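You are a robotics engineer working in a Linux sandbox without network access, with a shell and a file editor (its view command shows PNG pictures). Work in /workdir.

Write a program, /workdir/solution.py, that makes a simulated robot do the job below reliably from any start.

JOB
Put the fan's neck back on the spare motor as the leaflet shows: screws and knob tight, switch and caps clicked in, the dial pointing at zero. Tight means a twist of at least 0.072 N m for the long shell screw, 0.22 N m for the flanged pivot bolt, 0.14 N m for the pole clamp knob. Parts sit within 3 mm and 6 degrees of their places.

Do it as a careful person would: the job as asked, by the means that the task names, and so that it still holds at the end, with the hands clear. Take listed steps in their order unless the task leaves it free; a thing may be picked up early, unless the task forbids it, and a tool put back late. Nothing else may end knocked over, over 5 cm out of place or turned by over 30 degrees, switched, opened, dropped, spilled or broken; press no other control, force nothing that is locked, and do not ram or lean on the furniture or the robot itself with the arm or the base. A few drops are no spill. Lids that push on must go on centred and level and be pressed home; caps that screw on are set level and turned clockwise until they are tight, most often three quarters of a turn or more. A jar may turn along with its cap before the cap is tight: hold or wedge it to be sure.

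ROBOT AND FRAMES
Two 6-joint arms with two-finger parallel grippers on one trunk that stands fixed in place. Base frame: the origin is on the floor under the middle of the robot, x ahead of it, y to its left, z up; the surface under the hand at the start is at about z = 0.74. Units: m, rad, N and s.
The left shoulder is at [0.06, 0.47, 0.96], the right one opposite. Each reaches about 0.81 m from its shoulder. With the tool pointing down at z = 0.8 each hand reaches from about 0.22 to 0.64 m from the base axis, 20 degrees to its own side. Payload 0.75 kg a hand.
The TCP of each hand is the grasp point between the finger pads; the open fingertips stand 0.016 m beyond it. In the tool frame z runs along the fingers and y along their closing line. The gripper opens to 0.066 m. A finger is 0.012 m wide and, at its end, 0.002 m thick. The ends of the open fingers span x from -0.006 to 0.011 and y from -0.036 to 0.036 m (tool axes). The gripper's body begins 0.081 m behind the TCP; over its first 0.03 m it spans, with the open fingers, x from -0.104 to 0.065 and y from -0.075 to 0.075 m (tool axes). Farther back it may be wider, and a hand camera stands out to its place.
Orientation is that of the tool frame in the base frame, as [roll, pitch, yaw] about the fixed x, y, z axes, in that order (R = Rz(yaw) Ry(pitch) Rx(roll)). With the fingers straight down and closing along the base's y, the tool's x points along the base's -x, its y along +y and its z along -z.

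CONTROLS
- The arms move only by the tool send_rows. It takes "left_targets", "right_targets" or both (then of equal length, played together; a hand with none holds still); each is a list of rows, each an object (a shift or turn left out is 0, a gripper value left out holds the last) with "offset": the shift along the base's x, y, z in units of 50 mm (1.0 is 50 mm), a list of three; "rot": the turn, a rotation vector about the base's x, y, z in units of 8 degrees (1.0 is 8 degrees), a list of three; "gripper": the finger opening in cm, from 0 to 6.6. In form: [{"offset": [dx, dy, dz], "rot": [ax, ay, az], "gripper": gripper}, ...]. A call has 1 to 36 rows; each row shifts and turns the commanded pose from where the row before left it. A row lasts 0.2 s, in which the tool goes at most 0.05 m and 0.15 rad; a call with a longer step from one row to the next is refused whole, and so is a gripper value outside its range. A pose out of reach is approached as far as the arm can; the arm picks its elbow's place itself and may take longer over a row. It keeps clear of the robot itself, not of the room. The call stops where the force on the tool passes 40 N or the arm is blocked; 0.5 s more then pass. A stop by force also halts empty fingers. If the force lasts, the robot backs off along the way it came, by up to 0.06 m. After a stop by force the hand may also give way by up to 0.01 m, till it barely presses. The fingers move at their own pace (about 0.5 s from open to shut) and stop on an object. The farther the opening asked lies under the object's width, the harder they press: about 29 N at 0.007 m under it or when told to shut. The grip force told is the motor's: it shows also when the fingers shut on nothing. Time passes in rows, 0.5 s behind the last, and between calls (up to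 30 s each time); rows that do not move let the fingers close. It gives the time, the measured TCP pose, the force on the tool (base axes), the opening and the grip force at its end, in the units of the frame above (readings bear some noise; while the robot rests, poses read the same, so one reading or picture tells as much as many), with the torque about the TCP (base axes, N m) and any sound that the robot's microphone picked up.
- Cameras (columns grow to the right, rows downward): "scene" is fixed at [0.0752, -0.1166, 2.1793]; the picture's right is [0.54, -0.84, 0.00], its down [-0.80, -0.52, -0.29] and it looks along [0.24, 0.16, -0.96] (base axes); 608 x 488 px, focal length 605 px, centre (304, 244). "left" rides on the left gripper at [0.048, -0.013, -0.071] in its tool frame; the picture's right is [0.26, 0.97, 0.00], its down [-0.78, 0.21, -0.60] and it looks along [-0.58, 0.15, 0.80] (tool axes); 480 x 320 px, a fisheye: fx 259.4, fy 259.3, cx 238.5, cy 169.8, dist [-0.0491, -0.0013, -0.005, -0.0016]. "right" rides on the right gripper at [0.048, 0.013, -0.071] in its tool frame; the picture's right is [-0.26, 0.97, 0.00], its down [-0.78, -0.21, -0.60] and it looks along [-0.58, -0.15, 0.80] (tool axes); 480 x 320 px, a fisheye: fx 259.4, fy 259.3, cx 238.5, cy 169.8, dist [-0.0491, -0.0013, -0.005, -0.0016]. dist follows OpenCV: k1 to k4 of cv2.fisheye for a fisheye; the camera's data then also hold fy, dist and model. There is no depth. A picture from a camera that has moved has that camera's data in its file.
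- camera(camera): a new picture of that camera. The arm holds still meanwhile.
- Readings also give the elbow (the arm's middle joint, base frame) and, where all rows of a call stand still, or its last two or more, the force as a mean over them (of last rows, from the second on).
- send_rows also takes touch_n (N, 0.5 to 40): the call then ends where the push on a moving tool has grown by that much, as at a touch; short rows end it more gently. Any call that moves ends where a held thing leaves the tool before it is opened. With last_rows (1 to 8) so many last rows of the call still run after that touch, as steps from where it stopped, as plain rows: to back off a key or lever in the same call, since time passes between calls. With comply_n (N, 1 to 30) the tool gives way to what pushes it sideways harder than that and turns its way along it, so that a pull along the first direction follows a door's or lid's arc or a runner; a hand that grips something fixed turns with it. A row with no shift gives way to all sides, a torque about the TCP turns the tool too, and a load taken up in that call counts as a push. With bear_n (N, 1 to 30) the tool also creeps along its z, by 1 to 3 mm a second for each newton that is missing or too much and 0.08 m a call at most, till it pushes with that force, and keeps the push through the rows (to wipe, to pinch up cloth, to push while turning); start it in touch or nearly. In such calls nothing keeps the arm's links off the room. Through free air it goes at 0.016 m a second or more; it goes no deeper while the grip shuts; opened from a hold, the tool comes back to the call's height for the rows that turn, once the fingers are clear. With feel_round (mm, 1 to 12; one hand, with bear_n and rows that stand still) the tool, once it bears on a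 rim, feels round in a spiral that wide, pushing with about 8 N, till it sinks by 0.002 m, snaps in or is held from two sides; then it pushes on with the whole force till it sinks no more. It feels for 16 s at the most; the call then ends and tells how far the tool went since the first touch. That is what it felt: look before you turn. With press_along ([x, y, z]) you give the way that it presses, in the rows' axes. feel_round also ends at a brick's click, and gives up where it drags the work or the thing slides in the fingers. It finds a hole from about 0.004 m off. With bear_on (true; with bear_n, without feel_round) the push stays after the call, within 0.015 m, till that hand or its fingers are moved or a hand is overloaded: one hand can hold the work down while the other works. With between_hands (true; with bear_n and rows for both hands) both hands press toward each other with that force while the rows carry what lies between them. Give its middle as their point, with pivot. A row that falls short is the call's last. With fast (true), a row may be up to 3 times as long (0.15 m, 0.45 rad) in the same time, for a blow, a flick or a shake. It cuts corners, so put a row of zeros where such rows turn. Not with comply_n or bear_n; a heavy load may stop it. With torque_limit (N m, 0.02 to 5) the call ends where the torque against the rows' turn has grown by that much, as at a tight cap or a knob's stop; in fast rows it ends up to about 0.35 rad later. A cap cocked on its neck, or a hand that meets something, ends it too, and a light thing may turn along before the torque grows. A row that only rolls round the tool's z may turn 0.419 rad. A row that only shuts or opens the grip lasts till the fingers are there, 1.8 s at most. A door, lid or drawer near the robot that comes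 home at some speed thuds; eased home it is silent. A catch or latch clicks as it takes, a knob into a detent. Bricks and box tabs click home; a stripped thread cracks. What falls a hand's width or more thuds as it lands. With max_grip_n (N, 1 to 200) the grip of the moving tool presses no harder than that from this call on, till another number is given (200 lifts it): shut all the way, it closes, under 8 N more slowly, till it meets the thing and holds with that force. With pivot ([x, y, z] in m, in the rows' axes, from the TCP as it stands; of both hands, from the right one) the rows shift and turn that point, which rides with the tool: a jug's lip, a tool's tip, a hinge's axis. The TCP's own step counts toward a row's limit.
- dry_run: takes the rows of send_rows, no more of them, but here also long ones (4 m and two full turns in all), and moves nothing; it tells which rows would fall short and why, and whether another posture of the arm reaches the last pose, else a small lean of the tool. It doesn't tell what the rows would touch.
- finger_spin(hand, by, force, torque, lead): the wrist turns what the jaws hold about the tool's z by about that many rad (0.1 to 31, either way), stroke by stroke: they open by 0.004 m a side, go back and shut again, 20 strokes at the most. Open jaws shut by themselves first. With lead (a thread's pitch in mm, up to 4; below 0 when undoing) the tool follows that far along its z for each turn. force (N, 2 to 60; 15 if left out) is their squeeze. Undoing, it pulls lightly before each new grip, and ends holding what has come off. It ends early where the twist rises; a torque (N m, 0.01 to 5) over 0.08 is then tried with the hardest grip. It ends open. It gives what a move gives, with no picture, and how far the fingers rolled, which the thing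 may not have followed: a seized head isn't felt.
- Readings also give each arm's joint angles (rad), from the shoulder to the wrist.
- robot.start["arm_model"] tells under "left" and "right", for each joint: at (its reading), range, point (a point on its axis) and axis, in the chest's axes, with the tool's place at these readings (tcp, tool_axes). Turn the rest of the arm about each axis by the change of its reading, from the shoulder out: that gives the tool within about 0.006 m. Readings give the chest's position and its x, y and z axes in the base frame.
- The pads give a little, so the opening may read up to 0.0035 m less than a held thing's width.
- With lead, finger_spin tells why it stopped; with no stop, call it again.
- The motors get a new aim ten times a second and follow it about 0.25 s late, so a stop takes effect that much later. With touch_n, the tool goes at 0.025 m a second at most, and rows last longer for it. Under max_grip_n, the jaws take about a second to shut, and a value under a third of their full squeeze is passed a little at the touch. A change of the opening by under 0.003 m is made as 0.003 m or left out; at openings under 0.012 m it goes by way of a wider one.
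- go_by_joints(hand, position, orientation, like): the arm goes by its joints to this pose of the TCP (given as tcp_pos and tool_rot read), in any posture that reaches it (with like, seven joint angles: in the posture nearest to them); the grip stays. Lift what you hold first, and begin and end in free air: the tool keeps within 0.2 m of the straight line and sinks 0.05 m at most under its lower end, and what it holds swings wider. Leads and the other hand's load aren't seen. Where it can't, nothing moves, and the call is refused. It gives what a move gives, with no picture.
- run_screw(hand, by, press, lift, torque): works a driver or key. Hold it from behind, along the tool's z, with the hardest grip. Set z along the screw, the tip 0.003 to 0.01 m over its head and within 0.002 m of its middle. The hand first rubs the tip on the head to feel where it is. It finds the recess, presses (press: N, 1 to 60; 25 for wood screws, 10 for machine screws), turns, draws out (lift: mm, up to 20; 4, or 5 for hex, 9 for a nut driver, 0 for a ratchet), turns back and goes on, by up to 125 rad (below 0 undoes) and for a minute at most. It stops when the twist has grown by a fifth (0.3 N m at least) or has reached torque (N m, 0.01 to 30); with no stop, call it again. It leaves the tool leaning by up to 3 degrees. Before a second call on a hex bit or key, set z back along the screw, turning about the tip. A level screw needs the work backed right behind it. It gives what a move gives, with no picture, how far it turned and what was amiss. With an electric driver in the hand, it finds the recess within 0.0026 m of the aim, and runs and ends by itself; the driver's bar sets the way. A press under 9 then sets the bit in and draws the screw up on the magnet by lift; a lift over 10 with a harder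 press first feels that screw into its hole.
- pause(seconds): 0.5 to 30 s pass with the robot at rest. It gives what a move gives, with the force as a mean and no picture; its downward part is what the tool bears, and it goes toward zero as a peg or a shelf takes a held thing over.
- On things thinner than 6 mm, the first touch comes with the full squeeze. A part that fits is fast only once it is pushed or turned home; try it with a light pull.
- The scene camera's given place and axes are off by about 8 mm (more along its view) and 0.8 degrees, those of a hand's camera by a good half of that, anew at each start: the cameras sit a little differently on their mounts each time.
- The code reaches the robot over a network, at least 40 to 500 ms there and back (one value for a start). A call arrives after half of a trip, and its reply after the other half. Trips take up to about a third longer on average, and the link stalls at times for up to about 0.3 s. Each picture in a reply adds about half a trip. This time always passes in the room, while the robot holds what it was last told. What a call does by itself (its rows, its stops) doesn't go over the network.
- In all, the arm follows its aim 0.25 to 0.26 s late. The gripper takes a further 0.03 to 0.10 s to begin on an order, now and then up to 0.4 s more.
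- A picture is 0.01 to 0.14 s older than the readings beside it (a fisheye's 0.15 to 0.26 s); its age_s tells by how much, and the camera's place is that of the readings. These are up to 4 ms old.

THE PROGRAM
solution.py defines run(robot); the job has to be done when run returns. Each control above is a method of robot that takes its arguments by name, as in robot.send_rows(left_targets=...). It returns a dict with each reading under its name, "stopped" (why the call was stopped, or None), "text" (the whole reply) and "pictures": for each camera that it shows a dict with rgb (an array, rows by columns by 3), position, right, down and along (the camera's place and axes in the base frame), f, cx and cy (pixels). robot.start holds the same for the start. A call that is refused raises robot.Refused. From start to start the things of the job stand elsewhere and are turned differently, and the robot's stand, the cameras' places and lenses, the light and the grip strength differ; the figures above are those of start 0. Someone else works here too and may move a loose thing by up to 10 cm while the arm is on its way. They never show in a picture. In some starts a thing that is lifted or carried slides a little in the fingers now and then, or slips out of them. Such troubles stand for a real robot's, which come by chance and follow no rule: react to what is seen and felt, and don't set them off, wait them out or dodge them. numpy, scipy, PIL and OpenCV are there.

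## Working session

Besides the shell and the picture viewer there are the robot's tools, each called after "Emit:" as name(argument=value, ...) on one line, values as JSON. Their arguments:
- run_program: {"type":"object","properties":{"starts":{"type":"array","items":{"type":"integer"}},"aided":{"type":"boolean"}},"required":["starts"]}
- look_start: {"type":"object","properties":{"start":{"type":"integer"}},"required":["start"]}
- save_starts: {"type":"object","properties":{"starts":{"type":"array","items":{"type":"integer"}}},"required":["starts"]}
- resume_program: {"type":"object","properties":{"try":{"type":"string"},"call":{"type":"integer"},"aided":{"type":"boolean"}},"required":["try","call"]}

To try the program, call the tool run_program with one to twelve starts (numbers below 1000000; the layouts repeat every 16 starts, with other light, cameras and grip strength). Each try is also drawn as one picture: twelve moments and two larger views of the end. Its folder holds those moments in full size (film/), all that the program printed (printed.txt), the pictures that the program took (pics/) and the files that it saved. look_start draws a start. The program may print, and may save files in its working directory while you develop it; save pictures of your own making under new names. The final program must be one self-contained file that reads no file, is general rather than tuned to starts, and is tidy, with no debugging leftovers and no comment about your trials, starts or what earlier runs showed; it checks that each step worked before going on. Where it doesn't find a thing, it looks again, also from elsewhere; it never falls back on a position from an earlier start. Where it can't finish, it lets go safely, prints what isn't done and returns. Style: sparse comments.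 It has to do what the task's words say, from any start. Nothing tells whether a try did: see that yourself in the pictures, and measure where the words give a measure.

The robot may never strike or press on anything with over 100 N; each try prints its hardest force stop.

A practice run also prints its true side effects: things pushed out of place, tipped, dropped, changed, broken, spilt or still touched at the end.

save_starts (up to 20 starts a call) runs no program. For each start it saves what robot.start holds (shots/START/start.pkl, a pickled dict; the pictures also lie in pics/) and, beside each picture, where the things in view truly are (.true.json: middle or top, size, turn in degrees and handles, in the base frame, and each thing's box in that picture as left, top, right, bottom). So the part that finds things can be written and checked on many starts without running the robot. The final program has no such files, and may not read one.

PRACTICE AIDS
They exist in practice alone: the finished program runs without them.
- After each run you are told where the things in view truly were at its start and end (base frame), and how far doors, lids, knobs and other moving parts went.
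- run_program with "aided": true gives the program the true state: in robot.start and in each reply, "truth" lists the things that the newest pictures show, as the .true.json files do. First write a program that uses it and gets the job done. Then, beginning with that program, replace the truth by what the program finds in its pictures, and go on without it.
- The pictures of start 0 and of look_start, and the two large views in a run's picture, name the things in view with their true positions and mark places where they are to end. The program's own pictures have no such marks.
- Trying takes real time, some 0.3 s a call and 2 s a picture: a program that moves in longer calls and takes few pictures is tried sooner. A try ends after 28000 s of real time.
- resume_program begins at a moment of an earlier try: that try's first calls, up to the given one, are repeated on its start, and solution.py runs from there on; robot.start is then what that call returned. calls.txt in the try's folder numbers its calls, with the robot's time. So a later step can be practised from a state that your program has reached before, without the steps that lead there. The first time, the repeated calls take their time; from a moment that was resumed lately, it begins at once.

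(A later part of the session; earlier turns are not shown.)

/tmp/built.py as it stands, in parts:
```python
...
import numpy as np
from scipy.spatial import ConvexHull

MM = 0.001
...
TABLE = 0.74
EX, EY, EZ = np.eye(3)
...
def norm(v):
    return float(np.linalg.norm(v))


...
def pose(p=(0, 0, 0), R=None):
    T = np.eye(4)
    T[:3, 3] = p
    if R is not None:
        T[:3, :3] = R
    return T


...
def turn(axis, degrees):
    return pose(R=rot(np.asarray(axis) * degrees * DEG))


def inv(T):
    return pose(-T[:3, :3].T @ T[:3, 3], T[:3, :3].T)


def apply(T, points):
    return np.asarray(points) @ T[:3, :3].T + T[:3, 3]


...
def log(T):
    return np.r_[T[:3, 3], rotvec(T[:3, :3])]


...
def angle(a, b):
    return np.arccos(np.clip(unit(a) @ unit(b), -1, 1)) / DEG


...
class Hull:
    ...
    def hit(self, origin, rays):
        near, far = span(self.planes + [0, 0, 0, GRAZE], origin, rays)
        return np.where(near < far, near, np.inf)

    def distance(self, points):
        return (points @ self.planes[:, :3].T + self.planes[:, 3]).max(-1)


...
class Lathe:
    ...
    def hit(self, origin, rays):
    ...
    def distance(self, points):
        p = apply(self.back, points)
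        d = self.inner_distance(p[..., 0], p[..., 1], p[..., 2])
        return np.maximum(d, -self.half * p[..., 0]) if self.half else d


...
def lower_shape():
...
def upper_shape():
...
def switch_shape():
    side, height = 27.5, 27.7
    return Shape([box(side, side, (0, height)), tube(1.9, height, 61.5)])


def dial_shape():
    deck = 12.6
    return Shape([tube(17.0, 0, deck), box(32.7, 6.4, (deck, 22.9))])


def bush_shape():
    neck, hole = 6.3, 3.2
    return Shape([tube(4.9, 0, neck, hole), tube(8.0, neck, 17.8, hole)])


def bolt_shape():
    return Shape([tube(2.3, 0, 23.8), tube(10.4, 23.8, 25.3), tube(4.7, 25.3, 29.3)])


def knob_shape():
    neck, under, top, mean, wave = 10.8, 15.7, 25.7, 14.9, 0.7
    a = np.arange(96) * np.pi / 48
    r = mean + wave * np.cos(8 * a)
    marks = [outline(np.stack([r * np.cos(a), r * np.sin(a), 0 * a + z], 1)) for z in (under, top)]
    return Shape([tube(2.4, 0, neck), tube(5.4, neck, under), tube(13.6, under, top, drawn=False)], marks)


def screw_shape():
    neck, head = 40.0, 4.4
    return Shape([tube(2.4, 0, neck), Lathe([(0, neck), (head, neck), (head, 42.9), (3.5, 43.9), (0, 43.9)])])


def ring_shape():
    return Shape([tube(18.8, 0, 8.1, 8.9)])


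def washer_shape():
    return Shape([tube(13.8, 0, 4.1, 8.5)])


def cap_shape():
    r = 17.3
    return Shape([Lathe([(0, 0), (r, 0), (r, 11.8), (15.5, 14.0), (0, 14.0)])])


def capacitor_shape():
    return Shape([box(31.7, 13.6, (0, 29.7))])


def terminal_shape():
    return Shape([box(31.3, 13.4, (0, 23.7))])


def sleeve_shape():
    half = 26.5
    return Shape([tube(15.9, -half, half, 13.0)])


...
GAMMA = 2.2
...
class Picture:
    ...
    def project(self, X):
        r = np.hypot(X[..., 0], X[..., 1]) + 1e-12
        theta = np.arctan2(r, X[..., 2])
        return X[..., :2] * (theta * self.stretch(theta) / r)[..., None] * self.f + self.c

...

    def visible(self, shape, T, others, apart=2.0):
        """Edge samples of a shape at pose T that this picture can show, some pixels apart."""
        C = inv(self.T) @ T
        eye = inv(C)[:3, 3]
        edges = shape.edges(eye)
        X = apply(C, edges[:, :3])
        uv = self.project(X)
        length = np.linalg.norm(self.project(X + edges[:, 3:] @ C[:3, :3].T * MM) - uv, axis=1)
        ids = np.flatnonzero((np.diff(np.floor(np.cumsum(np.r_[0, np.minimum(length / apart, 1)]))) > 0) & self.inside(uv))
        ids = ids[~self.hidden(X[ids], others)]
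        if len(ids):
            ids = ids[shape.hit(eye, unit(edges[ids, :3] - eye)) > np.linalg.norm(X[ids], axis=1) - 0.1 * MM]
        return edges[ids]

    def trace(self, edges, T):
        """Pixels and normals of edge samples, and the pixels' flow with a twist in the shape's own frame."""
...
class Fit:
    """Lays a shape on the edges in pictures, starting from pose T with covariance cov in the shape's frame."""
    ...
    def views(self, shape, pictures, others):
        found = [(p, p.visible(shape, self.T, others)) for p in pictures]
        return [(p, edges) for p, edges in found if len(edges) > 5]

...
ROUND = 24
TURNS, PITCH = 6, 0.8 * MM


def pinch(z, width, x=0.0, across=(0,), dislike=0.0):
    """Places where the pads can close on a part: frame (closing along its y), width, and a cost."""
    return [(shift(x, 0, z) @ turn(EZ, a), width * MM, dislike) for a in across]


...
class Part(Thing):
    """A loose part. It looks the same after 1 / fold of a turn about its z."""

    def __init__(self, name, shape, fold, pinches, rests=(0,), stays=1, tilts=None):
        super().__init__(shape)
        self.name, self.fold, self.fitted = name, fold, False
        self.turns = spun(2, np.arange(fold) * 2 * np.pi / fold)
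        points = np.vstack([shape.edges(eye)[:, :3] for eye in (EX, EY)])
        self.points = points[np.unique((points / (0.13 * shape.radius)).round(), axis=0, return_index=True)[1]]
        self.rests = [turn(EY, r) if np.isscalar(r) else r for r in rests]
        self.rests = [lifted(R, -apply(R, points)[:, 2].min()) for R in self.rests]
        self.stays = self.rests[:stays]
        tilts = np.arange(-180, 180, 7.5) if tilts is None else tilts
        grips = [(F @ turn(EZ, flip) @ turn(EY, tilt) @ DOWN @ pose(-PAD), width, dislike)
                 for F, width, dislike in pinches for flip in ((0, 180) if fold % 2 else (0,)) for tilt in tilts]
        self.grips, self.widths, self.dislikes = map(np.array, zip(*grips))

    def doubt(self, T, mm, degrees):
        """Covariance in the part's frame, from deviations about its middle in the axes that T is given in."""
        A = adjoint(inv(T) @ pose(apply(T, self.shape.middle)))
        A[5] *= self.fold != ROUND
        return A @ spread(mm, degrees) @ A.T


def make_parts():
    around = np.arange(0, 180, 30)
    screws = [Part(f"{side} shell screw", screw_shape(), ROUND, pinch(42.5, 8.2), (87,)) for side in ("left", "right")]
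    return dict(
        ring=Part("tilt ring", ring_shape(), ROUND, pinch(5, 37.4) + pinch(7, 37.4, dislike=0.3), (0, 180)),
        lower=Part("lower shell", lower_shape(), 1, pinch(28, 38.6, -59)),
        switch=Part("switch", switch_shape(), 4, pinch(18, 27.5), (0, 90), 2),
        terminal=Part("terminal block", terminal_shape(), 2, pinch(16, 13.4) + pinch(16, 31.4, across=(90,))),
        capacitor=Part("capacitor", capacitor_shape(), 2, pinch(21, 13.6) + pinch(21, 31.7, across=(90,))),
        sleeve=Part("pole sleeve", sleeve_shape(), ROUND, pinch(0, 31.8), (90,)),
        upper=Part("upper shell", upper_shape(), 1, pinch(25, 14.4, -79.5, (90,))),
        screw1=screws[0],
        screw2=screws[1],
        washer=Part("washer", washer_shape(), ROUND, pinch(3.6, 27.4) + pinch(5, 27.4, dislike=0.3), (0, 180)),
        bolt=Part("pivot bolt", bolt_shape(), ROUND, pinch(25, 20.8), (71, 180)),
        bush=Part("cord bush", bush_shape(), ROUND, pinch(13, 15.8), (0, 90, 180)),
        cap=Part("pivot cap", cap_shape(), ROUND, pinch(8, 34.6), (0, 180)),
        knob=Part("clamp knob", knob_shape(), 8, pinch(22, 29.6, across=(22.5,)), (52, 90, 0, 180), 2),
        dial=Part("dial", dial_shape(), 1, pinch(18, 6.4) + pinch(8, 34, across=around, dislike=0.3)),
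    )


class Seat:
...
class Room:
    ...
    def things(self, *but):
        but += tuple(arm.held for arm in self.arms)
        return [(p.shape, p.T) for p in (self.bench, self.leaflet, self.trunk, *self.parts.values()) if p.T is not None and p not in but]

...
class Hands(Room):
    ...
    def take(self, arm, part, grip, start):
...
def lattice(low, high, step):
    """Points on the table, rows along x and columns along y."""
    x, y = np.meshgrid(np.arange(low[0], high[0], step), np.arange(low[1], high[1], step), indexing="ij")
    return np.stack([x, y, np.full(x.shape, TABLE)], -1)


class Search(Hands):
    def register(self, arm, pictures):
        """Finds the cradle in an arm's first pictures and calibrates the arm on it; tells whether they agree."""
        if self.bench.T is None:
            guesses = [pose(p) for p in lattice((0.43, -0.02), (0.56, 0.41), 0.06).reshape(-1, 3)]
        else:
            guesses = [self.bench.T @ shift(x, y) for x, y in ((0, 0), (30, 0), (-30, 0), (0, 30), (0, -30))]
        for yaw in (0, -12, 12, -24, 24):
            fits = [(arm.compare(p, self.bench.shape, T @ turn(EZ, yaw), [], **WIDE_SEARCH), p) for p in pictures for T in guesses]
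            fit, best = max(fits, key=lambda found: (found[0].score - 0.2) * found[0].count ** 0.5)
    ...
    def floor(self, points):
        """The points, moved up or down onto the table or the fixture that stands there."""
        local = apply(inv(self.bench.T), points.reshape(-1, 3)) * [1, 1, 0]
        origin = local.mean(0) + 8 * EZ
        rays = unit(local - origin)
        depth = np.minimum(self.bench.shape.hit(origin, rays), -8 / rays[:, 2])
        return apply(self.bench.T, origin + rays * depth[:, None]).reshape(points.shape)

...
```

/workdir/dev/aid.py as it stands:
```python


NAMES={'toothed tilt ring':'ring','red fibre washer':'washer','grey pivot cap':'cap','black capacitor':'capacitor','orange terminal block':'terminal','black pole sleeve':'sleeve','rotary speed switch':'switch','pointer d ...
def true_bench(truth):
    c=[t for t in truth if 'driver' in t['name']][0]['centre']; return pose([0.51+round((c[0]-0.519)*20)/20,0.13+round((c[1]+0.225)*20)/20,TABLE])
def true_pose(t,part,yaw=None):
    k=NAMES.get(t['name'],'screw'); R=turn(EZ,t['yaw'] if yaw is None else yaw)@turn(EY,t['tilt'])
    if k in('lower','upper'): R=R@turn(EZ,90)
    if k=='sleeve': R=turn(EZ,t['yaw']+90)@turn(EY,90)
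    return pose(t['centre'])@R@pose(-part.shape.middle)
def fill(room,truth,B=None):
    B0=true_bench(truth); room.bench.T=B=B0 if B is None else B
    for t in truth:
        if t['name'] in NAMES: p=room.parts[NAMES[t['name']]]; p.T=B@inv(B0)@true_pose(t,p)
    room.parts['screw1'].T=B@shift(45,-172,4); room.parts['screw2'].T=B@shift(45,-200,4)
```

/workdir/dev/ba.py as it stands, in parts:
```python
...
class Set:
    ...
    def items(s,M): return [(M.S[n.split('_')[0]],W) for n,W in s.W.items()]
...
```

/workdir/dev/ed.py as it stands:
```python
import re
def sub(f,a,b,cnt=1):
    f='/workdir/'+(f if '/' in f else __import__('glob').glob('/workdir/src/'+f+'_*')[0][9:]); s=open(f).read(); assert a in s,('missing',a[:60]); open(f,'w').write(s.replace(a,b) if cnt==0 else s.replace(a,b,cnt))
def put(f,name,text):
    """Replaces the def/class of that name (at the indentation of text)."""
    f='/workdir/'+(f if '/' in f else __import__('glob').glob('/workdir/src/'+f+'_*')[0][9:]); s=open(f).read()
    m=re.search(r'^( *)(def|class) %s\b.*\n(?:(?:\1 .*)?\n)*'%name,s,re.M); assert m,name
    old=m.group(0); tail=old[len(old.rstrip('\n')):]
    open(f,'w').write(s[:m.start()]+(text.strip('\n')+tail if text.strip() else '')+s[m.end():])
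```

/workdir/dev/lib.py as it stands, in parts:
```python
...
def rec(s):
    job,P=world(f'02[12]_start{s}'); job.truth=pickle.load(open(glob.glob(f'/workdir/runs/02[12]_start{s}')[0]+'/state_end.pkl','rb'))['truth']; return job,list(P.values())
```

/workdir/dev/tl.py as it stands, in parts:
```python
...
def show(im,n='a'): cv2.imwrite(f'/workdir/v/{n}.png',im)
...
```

View /workdir/v/a.png

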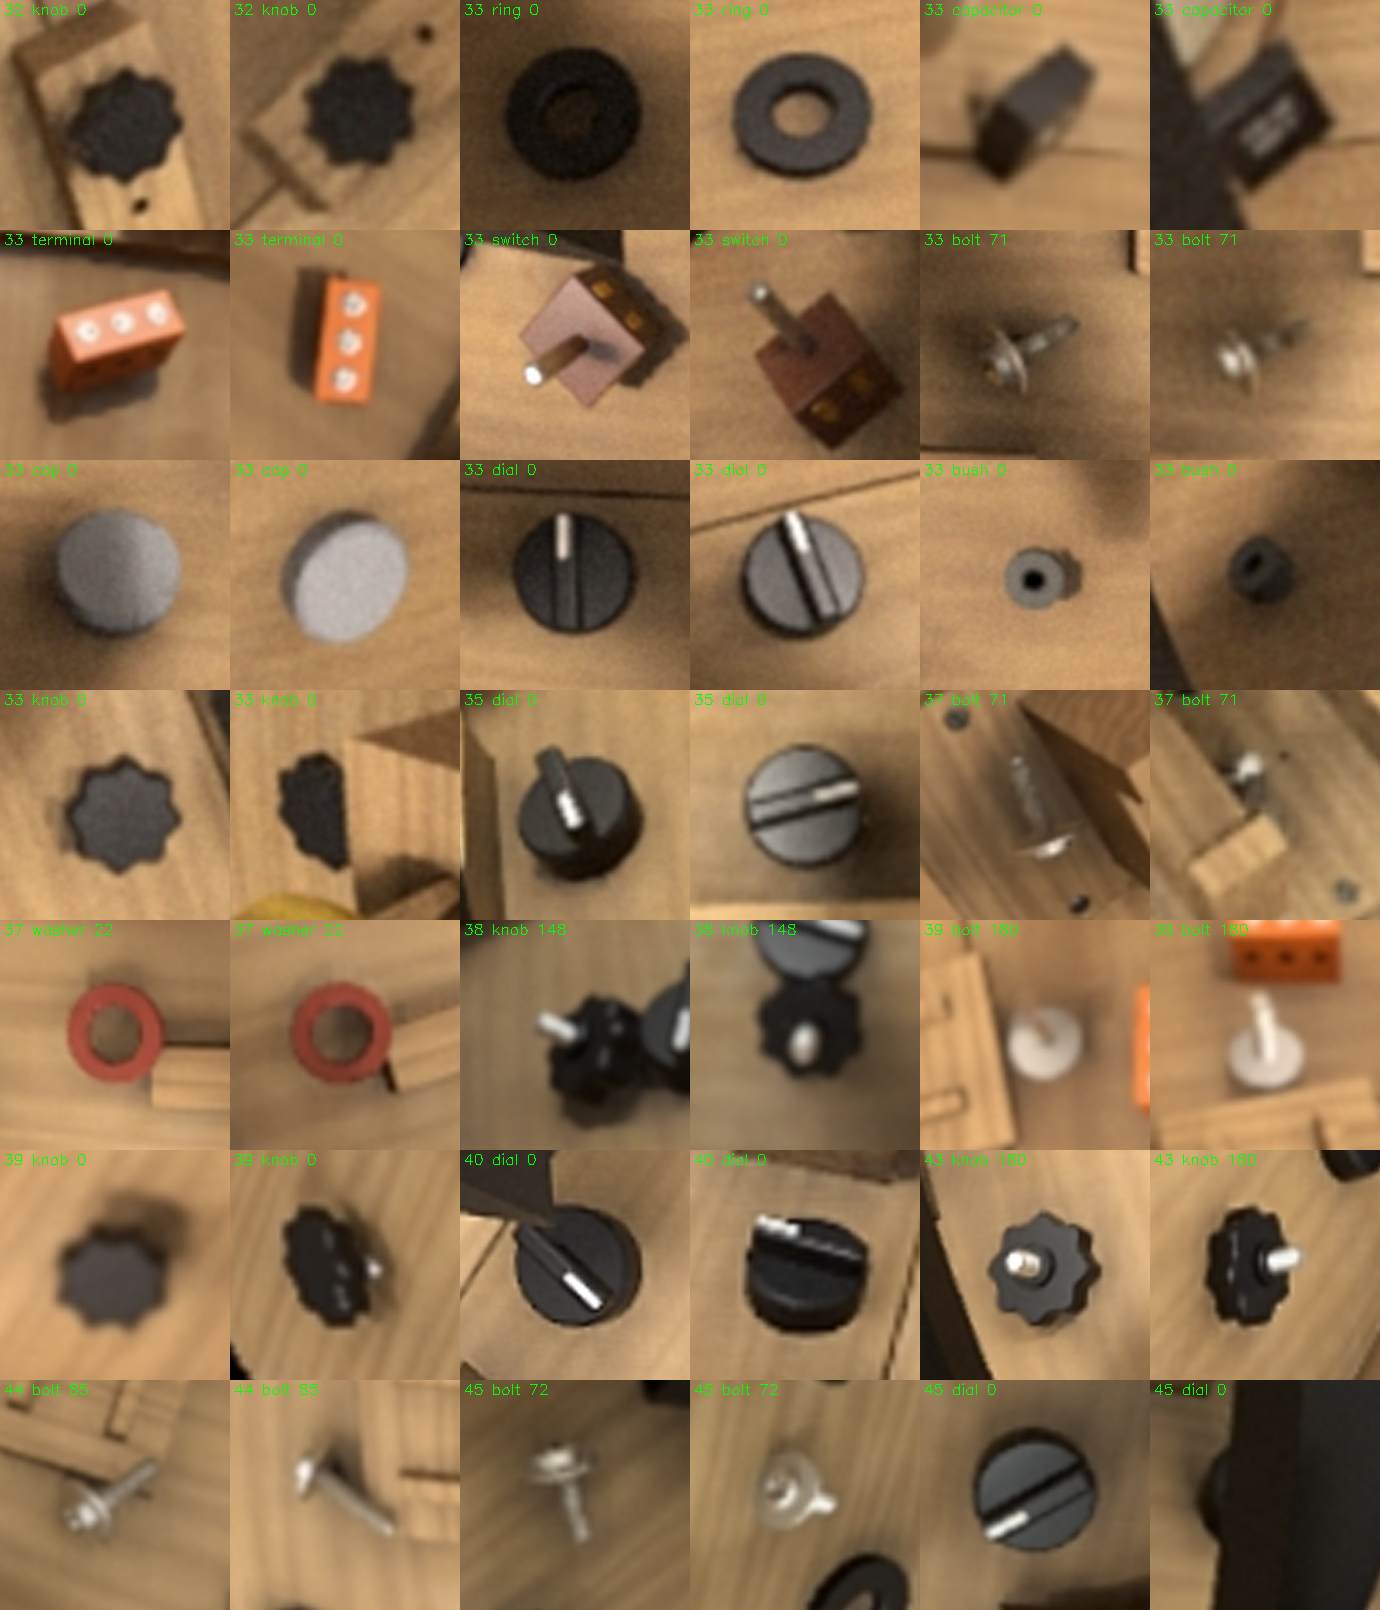

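```bash
cd /workdir/dev; export OMP_NUM_THREADS=1 OPENBLAS_NUM_THREADS=1; python - <<'E'
from ed import *
sub('c','''    def visible(self, shape''','''    def depth_map(self, others):
        """How far each pixel sees before it meets, or nearly meets, one of the others."""
        u, v = np.meshgrid(*(np.arange(1.5, n, 4) for n in self.size))
        rays, depth = self.rays(np.stack([u.ravel(), v.ravel()], 1)), 9.0
        for shape, C in self.blockers + [(s, inv(self.T) @ T) for s, T in others]:
            depth = np.minimum(depth, shape.hit(inv(C)[:3, 3], rays @ C[:3, :3]))
        depth = cv2.erode(depth.reshape(u.shape).astype("f4"), cv2.getStructuringElement(cv2.MORPH_CROSS, (3, 3)))
        return cv2.resize(depth, tuple(self.size.tolist()), interpolation=cv2.INTER_NEAREST)

    def pixels(self, points, depth):
        """Which points of the room show, their pixels as indices, and how far off they are."""
        X = apply(inv(self.T).astype("f4"), points.astype("f4"))
        far = np.sqrt((X * X).sum(1))
        ids = np.flatnonzero((far < 0.5) & (X[:, 2] > 0.5 * far))
        uv = self.project(X[ids])
        u, v = np.clip(uv + 0.5, 0, self.size - 1).astype(int).T
        shown = self.inside(uv) & (depth[v, u] > far[ids] - 6 * MM)
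        return ids[shown], (v[shown], u[shown]), far[ids[shown]]

    def tints(self, bare):
        """For each pixel how unlike wood it is, how red and how bright, given pixels that mostly show the bare table."""
        r, g, b = cv2.split(cv2.GaussianBlur(GAMMA * np.log(self.rgb.astype("f4") + 4), (0, 0), 0.7))
        warm, blue, bright = (v - np.median(v[bare]) for v in (r - g, b - g, g))
        grey, red = blue - 0.6 * warm, warm + 0.6 * blue
        return np.dstack([np.clip(np.maximum((grey - 0.08) / 0.4, (red - 0.07) / 0.2), 0, 1), red, bright])

    def visible(self, shape''')
sub('e','''    def __init__(self, name, shape, fold, pinches, rests=(0,), stays=1, tilts=None):''','''    def __init__(self, name, shape, fold, colour, pinches, rests=(0,), stays=1, tilts=None):''')
sub('e','self.name, self.fold, self.fitted = name, fold, False','self.name, self.fold, self.colour, self.fitted = name, fold, colour, False')
sub('e','''TURNS, PITCH = 6, 0.8 * MM
''','''TURNS, PITCH = 6, 0.8 * MM
# Redness and brightness beside the table's wood.
BLACK, WHITE, GREY, STEEL, RED, BROWN, ORANGE = (0, -1.8), (0, 0.9), (0, 0.4), (0, 0), (0.85, -0.9), (0.35, -0.9), (0.35, -0.3)
''')
put('e','make_parts','''
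def make_parts():
    around, sides = np.arange(0, 180, 30), (0, turn(EX, 90), 90)
    screws = [Part(f"{side} shell screw", screw_shape(), ROUND, STEEL, pinch(42.5, 8.2), (87,)) for side in ("left", "right")]
    return dict(
        ring=Part("tilt ring", ring_shape(), ROUND, BLACK, pinch(5, 37.4) + pinch(7, 37.4, dislike=0.3)),
        lower=Part("lower shell", lower_shape(), 1, WHITE, pinch(28, 38.6, -59), (0, 180)),
        switch=Part("switch", switch_shape(), 4, BROWN, pinch(18, 27.5), (0, 90), 2),
        terminal=Part("terminal block", terminal_shape(), 2, ORANGE, pinch(16, 13.4) + pinch(16, 31.4, across=(90,)), sides),
        capacitor=Part("capacitor", capacitor_shape(), 2, BLACK, pinch(21, 13.6) + pinch(21, 31.7, across=(90,)), sides[:2]),
        sleeve=Part("pole sleeve", sleeve_shape(), ROUND, BLACK, pinch(0, 31.8), (90, 0)),
        upper=Part("upper shell", upper_shape(), 1, WHITE, pinch(25, 14.4, -79.5, (90,))),
        screw1=screws[0],
        screw2=screws[1],
        washer=Part("washer", washer_shape(), ROUND, RED, pinch(3.6, 27.4) + pinch(5, 27.4, dislike=0.3)),
        bolt=Part("pivot bolt", bolt_shape(), ROUND, STEEL, pinch(25, 20.8), (71, 180)),
        bush=Part("cord bush", bush_shape(), ROUND, BLACK, pinch(13, 15.8), (0, 90, 180)),
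        cap=Part("pivot cap", cap_shape(), ROUND, GREY, pinch(8, 34.6)),
        knob=Part("clamp knob", knob_shape(), 8, BLACK, pinch(22, 29.6, across=(22.5,)), (52, 90, 0, 180, 148), 2),
        dial=Part("dial", dial_shape(), 1, BLACK, pinch(18, 6.4) + pinch(8, 34, across=around, dislike=0.3)),
    )
''')
sub('h','''class Search(Hands):
''','''def template(shape, rest):
    """Points in a resting shape, and points of free air beside it."""
    step = np.clip(shape.radius / 14, 1.2 * MM, 2.5 * MM)
    corners = apply(rest, list(itertools.product(*zip(shape.low, shape.high))))
    plan = lattice(corners.min(0) - 9 * MM, corners.max(0) + 9 * MM, step) * [1, 1, 0]
    points = plan[:, :, None] + np.arange(step / 2, corners[:, 2].max(), step)[:, None] * EZ
    solid = shape.distance(apply(inv(rest), points)) < 0
    aside = ndimage.distance_transform_edt(~solid.any(2))[..., None] * step
    beside = (aside > 3.5 * MM) & (ndimage.distance_transform_edt(~solid) * step < 7.5 * MM)
    return [np.random.default_rng(0).permutation(points[where])[:int(4000 * shape.radius)] for where in (solid, beside)]


class Volume:
    """Voxels over the table, with the share to which pictures show something there, its redness and its brightness."""

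    STEP, LEVELS = 2.5 * MM, 30

    def __init__(self, ground, pictures, things):
        self.ground, self.views = ground, []
        for picture in pictures:
            depth = picture.depth_map(things)
            _, bare, far = picture.pixels(ground[::4, ::4].reshape(-1, 3), depth)
            if len(far) > 30:
                self.views.append((picture, depth, picture.tints(bare)))
        rough = self.sample(ground[::2, ::2, None] + np.array([3, 10, 20])[:, None] * MM * EZ)[..., 0].max(-1)
        rough = cv2.resize(rough, None, fx=2, fy=2)[:ground.shape[0], :ground.shape[1]]
        near = ndimage.distance_transform_edt(rough < 0.2) * self.STEP
        self.places = np.c_[np.argwhere(near < 10 * MM), ((ground[near < 10 * MM, 2] - TABLE) / self.STEP).round().astype(int)]
        feet = ground[near < 16 * MM] * [1, 1, 0] + TABLE * EZ
        self.voxels = np.zeros((*ground.shape[:2], self.LEVELS, 3), "f4")
        self.voxels[near < 16 * MM] = self.sample(feet[:, None] + (np.arange(self.LEVELS)[:, None] + 0.5) * self.STEP * EZ)

    def sample(self, points):
        flat = points.reshape(-1, 3)
        sums, weights = np.zeros((len(flat), 3), "f4"), np.full(len(flat), 0.03, "f4")
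        sums[:, 0] = weights
        for picture, depth, tints in self.views:
            ids, pixels, far = picture.pixels(flat, depth)
            values, weight = tints[pixels], np.minimum(0.22 / far, 1) ** 3
            values[:, 0] = (1 - values[:, 0]) ** 2
            sums[ids] += values * weight[:, None]
            weights[ids] += weight
        sums /= weights[:, None]
        sums[:, 0] = 1 - np.sqrt(sums[:, 0])
        return sums.reshape(points.shape)

    def guesses(self, part, count):
        """The likeliest poses of a part, as pairs of merit and pose."""
        strides = np.array([self.voxels.shape[1] * self.LEVELS, self.LEVELS, 1])
        voxels, found = self.voxels.reshape(-1, 3), []
        filled, places = np.ascontiguousarray(voxels[:, 0]), self.places @ strides
        for rest in part.rests:
            rest = pose(apply(rest, part.shape.middle) * [-1, -1, 0]) @ rest
            points = template(part.shape, rest)
            for yaw in np.arange(0, 360 / (part.fold if abs(rest[2, 2]) > 0.99 else 1), 15 if part.shape.radius < 0.05 else 6):
                inner, outer = (np.floor(apply(turn(EZ, yaw), p) / self.STEP + [0.5, 0.5, 0]).astype(int) @ strides for p in points)
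                ids = np.flatnonzero(filled.take(places[:, None] + inner[:16], mode="clip").mean(1) > 0.15)
                if len(ids):
                    inside, outside = (filled.take(places[ids, None] + o, mode="clip").mean(1) for o in (inner, outer))
                    tint = voxels.take(places[ids, None] + inner[:16], 0, mode="clip").mean(1)[:, 1:]
                    odd = (((tint - part.colour) / [0.3, 1.5]) ** 2).sum(1)
                    merits = (inside - outside) / (1 + odd ** 2)
                    for _ in range(count):
                        best = merits.argmax()
                        found.append((merits[best], pose(self.ground[tuple(self.places[ids[best], :2])]) @ turn(EZ, yaw) @ rest))
                        merits[np.abs(self.places[ids] - self.places[ids[best]]).max(1) < 5] = -1
        chosen = []
        for merit, T in sorted(found, key=lambda guess: -guess[0]):
            if len(chosen) < count and merit > 0.08 and not any(part.alike(T, other) for _, other in chosen):
                chosen.append((merit, T))
        return chosen


class Search(Hands):
''')
sub('e','''    def doubt(self, T''','''    def alike(self, A, B):
        """Whether two poses are much the same one."""
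        twist = np.trace((inv(A) @ B @ self.turns)[:, :3, :3], axis1=1, axis2=2).max()
        return norm(apply(A, self.shape.middle) - apply(B, self.shape.middle)) < 0.5 * self.shape.radius and twist > 2.6

    def doubt(self, T''')
sub('a','from scipy.spatial','from scipy import ndimage\nfrom scipy.spatial')
E
cat > p9.py <<'E'
from lib import *
for s in map(int,sys.argv[1:]):
    job,P=rec(s); t0=time.time(); B=job.bench.T[:2,3]; TR={NAMES[t['name']]:t for t in job.truth if t['name'] in NAMES}
    for t in job.truth:
        if 'leaf' in t['name'] and t['centre'][1]>0: job.leaflet.T=pose([*t['centre'][:2],TABLE])@turn(EZ,t['yaw']+90)
    V=Volume(job.floor(lattice(B+(-.285,-.62),B+(.23,.55),Volume.STEP)),P,job.things()); t1=time.time(); print(s)
    for k,part in job.parts.items():
        if 'screw' in k: continue
        out=''
        for m,T in V.guesses(part,5):
            c=apply(T,part.shape.middle); pics=sorted([p for p,d,_ in V.views if len(p.pixels(c[None],d)[0])],key=lambda p:norm(p.T[:3,3]-c))[:4]
            f=Fit(part.shape,T,part.doubt(T,(2,2,1),(1,1,8)),pics,job.things(),(2,1)); c=apply(f.T,part.shape.middle); n=min(TR,key=lambda n:norm(c-TR[n]['centre']))
            out+=' | %s %.0fmm t%.0f m%.0f f%.0f'%('**' if n==k else n[:4],norm(c-TR[n]['centre'])*1e3,angle(T[:3,2],EZ),m*100,f.score*100)
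        print(' ',k[:5],out)
    print('  %.1f %.1f'%(t1-t0,time.time()-t1),len(V.places))
    show(cv2.resize((V.voxels[::-1,::-1,:,0].max(2)*255).astype('u1'),None,fx=3,fy=3))
E
python p9.py 32 37
```

```text
32
  ring  | ** 1mm t0 m60 f55 | dial 6mm t0 m34 f28 | swit 22mm t0 m23 f15 | term 9mm t0 m21 f12 | knob 5mm t0 m19 f16
  lower  | uppe 20mm t180 m57 f31 | ** 0mm t0 m56 f59 | uppe 11mm t0 m52 f11 | uppe 32mm t180 m50 f20 | uppe 23mm t0 m48 f10
  switc  | term 17mm t90 m45 f10 | term 16mm t90 m44 f10 | term 17mm t90 m44 f12 | term 16mm t90 m43 f9 | term 15mm t90 m42 f10
  termi  | wash 5mm t90 m49 f14 | ** 1mm t0 m46 f49 | wash 6mm t90 m46 f13 | wash 5mm t90 m46 f14 | wash 5mm t90 m45 f15
  capac  | ring 5mm t90 m67 f15 | ring 3mm t90 m66 f14 | ring 4mm t90 m65 f15 | ring 4mm t90 m65 f15 | ring 4mm t90 m65 f13
  sleev  | ** 1mm t90 m38 f62 | ** 1mm t90 m35 f63 | ** 1mm t90 m32 f62 | ring 14mm t90 m31 f12 | ring 14mm t90 m31 f12
  upper  | ** 1mm t0 m55 f54 | ** 56mm t0 m38 f24 | ** 38mm t0 m37 f23 | ** 40mm t0 m36 f27 | lowe 40mm t0 m36 f16
  washe  | ** 1mm t0 m78 f57
  bolt  | ** 1mm t71 m50 f35 | lowe 223mm t71 m49 f26 | uppe 280mm t71 m48 f16 | swit 99mm t71 m48 f12 | uppe 248mm t71 m47 f16
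  bush  | knob 9mm t90 m54 f13 | ** 0mm t0 m54 f75 | knob 10mm t90 m54 f13 | knob 8mm t90 m53 f12 | knob 8mm t90 m52 f13
  cap  | ** 1mm t0 m75 f47 | uppe 66mm t0 m42 f17 | swit 93mm t0 m34 f19 | uppe 29mm t0 m31 f13
  knob  | dial 10mm t148 m74 f24 | dial 10mm t148 m73 f15 | dial 6mm t52 m72 f15 | dial 9mm t148 m71 f15 | dial 7mm t52 m70 f13
  dial  | ** 1mm t0 m66 f45 | ** 1mm t0 m65 f37 | ** 1mm t0 m64 f38 | ** 1mm t0 m63 f38 | ** 1mm t0 m62 f37
  4.0 15.8 25798
37
  ring  | ** 0mm t0 m65 f49 | dial 6mm t0 m29 f25 | slee 17mm t0 m19 f11 | term 9mm t0 m18 f13
  lower  | uppe 20mm t180 m61 f32 | ** 0mm t0 m58 f59 | uppe 12mm t0 m58 f10 | uppe 32mm t180 m50 f21 | uppe 28mm t180 m49 f21
  switc  | wash 18mm t90 m46 f11 | wash 18mm t90 m46 f11 | wash 17mm t90 m44 f7 | ** 23mm t90 m44 f32 | wash 18mm t90 m43 f8
  termi  | wash 2mm t90 m42 f12 | wash 1mm t90 m42 f13 | wash 4mm t90 m40 f15 | ** 3mm t90 m40 f26 | wash 6mm t90 m40 f12
  capac  | ring 5mm t90 m65 f13 | ring 6mm t90 m64 f11 | ring 3mm t90 m63 f11 | ring 3mm t90 m63 f13 | ring 5mm t90 m62 f13
  sleev  | ** 1mm t90 m36 f60 | ** 1mm t90 m33 f61 | ring 14mm t90 m32 f13 | ring 13mm t90 m31 f9 | ** 1mm t90 m30 f66
  upper  | ** 1mm t0 m57 f48 | ** 58mm t0 m40 f33 | ** 42mm t0 m39 f25 | lowe 23mm t0 m39 f17 | ** 41mm t0 m38 f23
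  washe  | ** 4mm t0 m66 f38
  bolt  | term 97mm t71 m48 f13 | lowe 290mm t71 m48 f3 | lowe 287mm t71 m46 f12 | term 107mm t71 m46 f12 | lowe 284mm t71 m46 f23
  bush  | ** 1mm t0 m61 f59 | dial 12mm t90 m54 f15 | ring 10mm t90 m53 f8 | ring 10mm t90 m52 f6 | ** 2mm t90 m52 f23
  cap  | ** 1mm t0 m80 f48 | uppe 70mm t0 m52 f22 | term 94mm t0 m34 f19 | uppe 31mm t0 m34 f16
  knob  | dial 10mm t148 m73 f14 | dial 10mm t148 m72 f19 | dial 9mm t148 m69 f16 | dial 10mm t148 m69 f14 | dial 5mm t52 m69 f12
  dial  | ** 1mm t0 m62 f36 | ** 1mm t0 m61 f43 | ** 1mm t0 m61 f45 | ** 1mm t0 m60 f35 | ** 1mm t0 m60 f47
  3.3 15.4 24147
```

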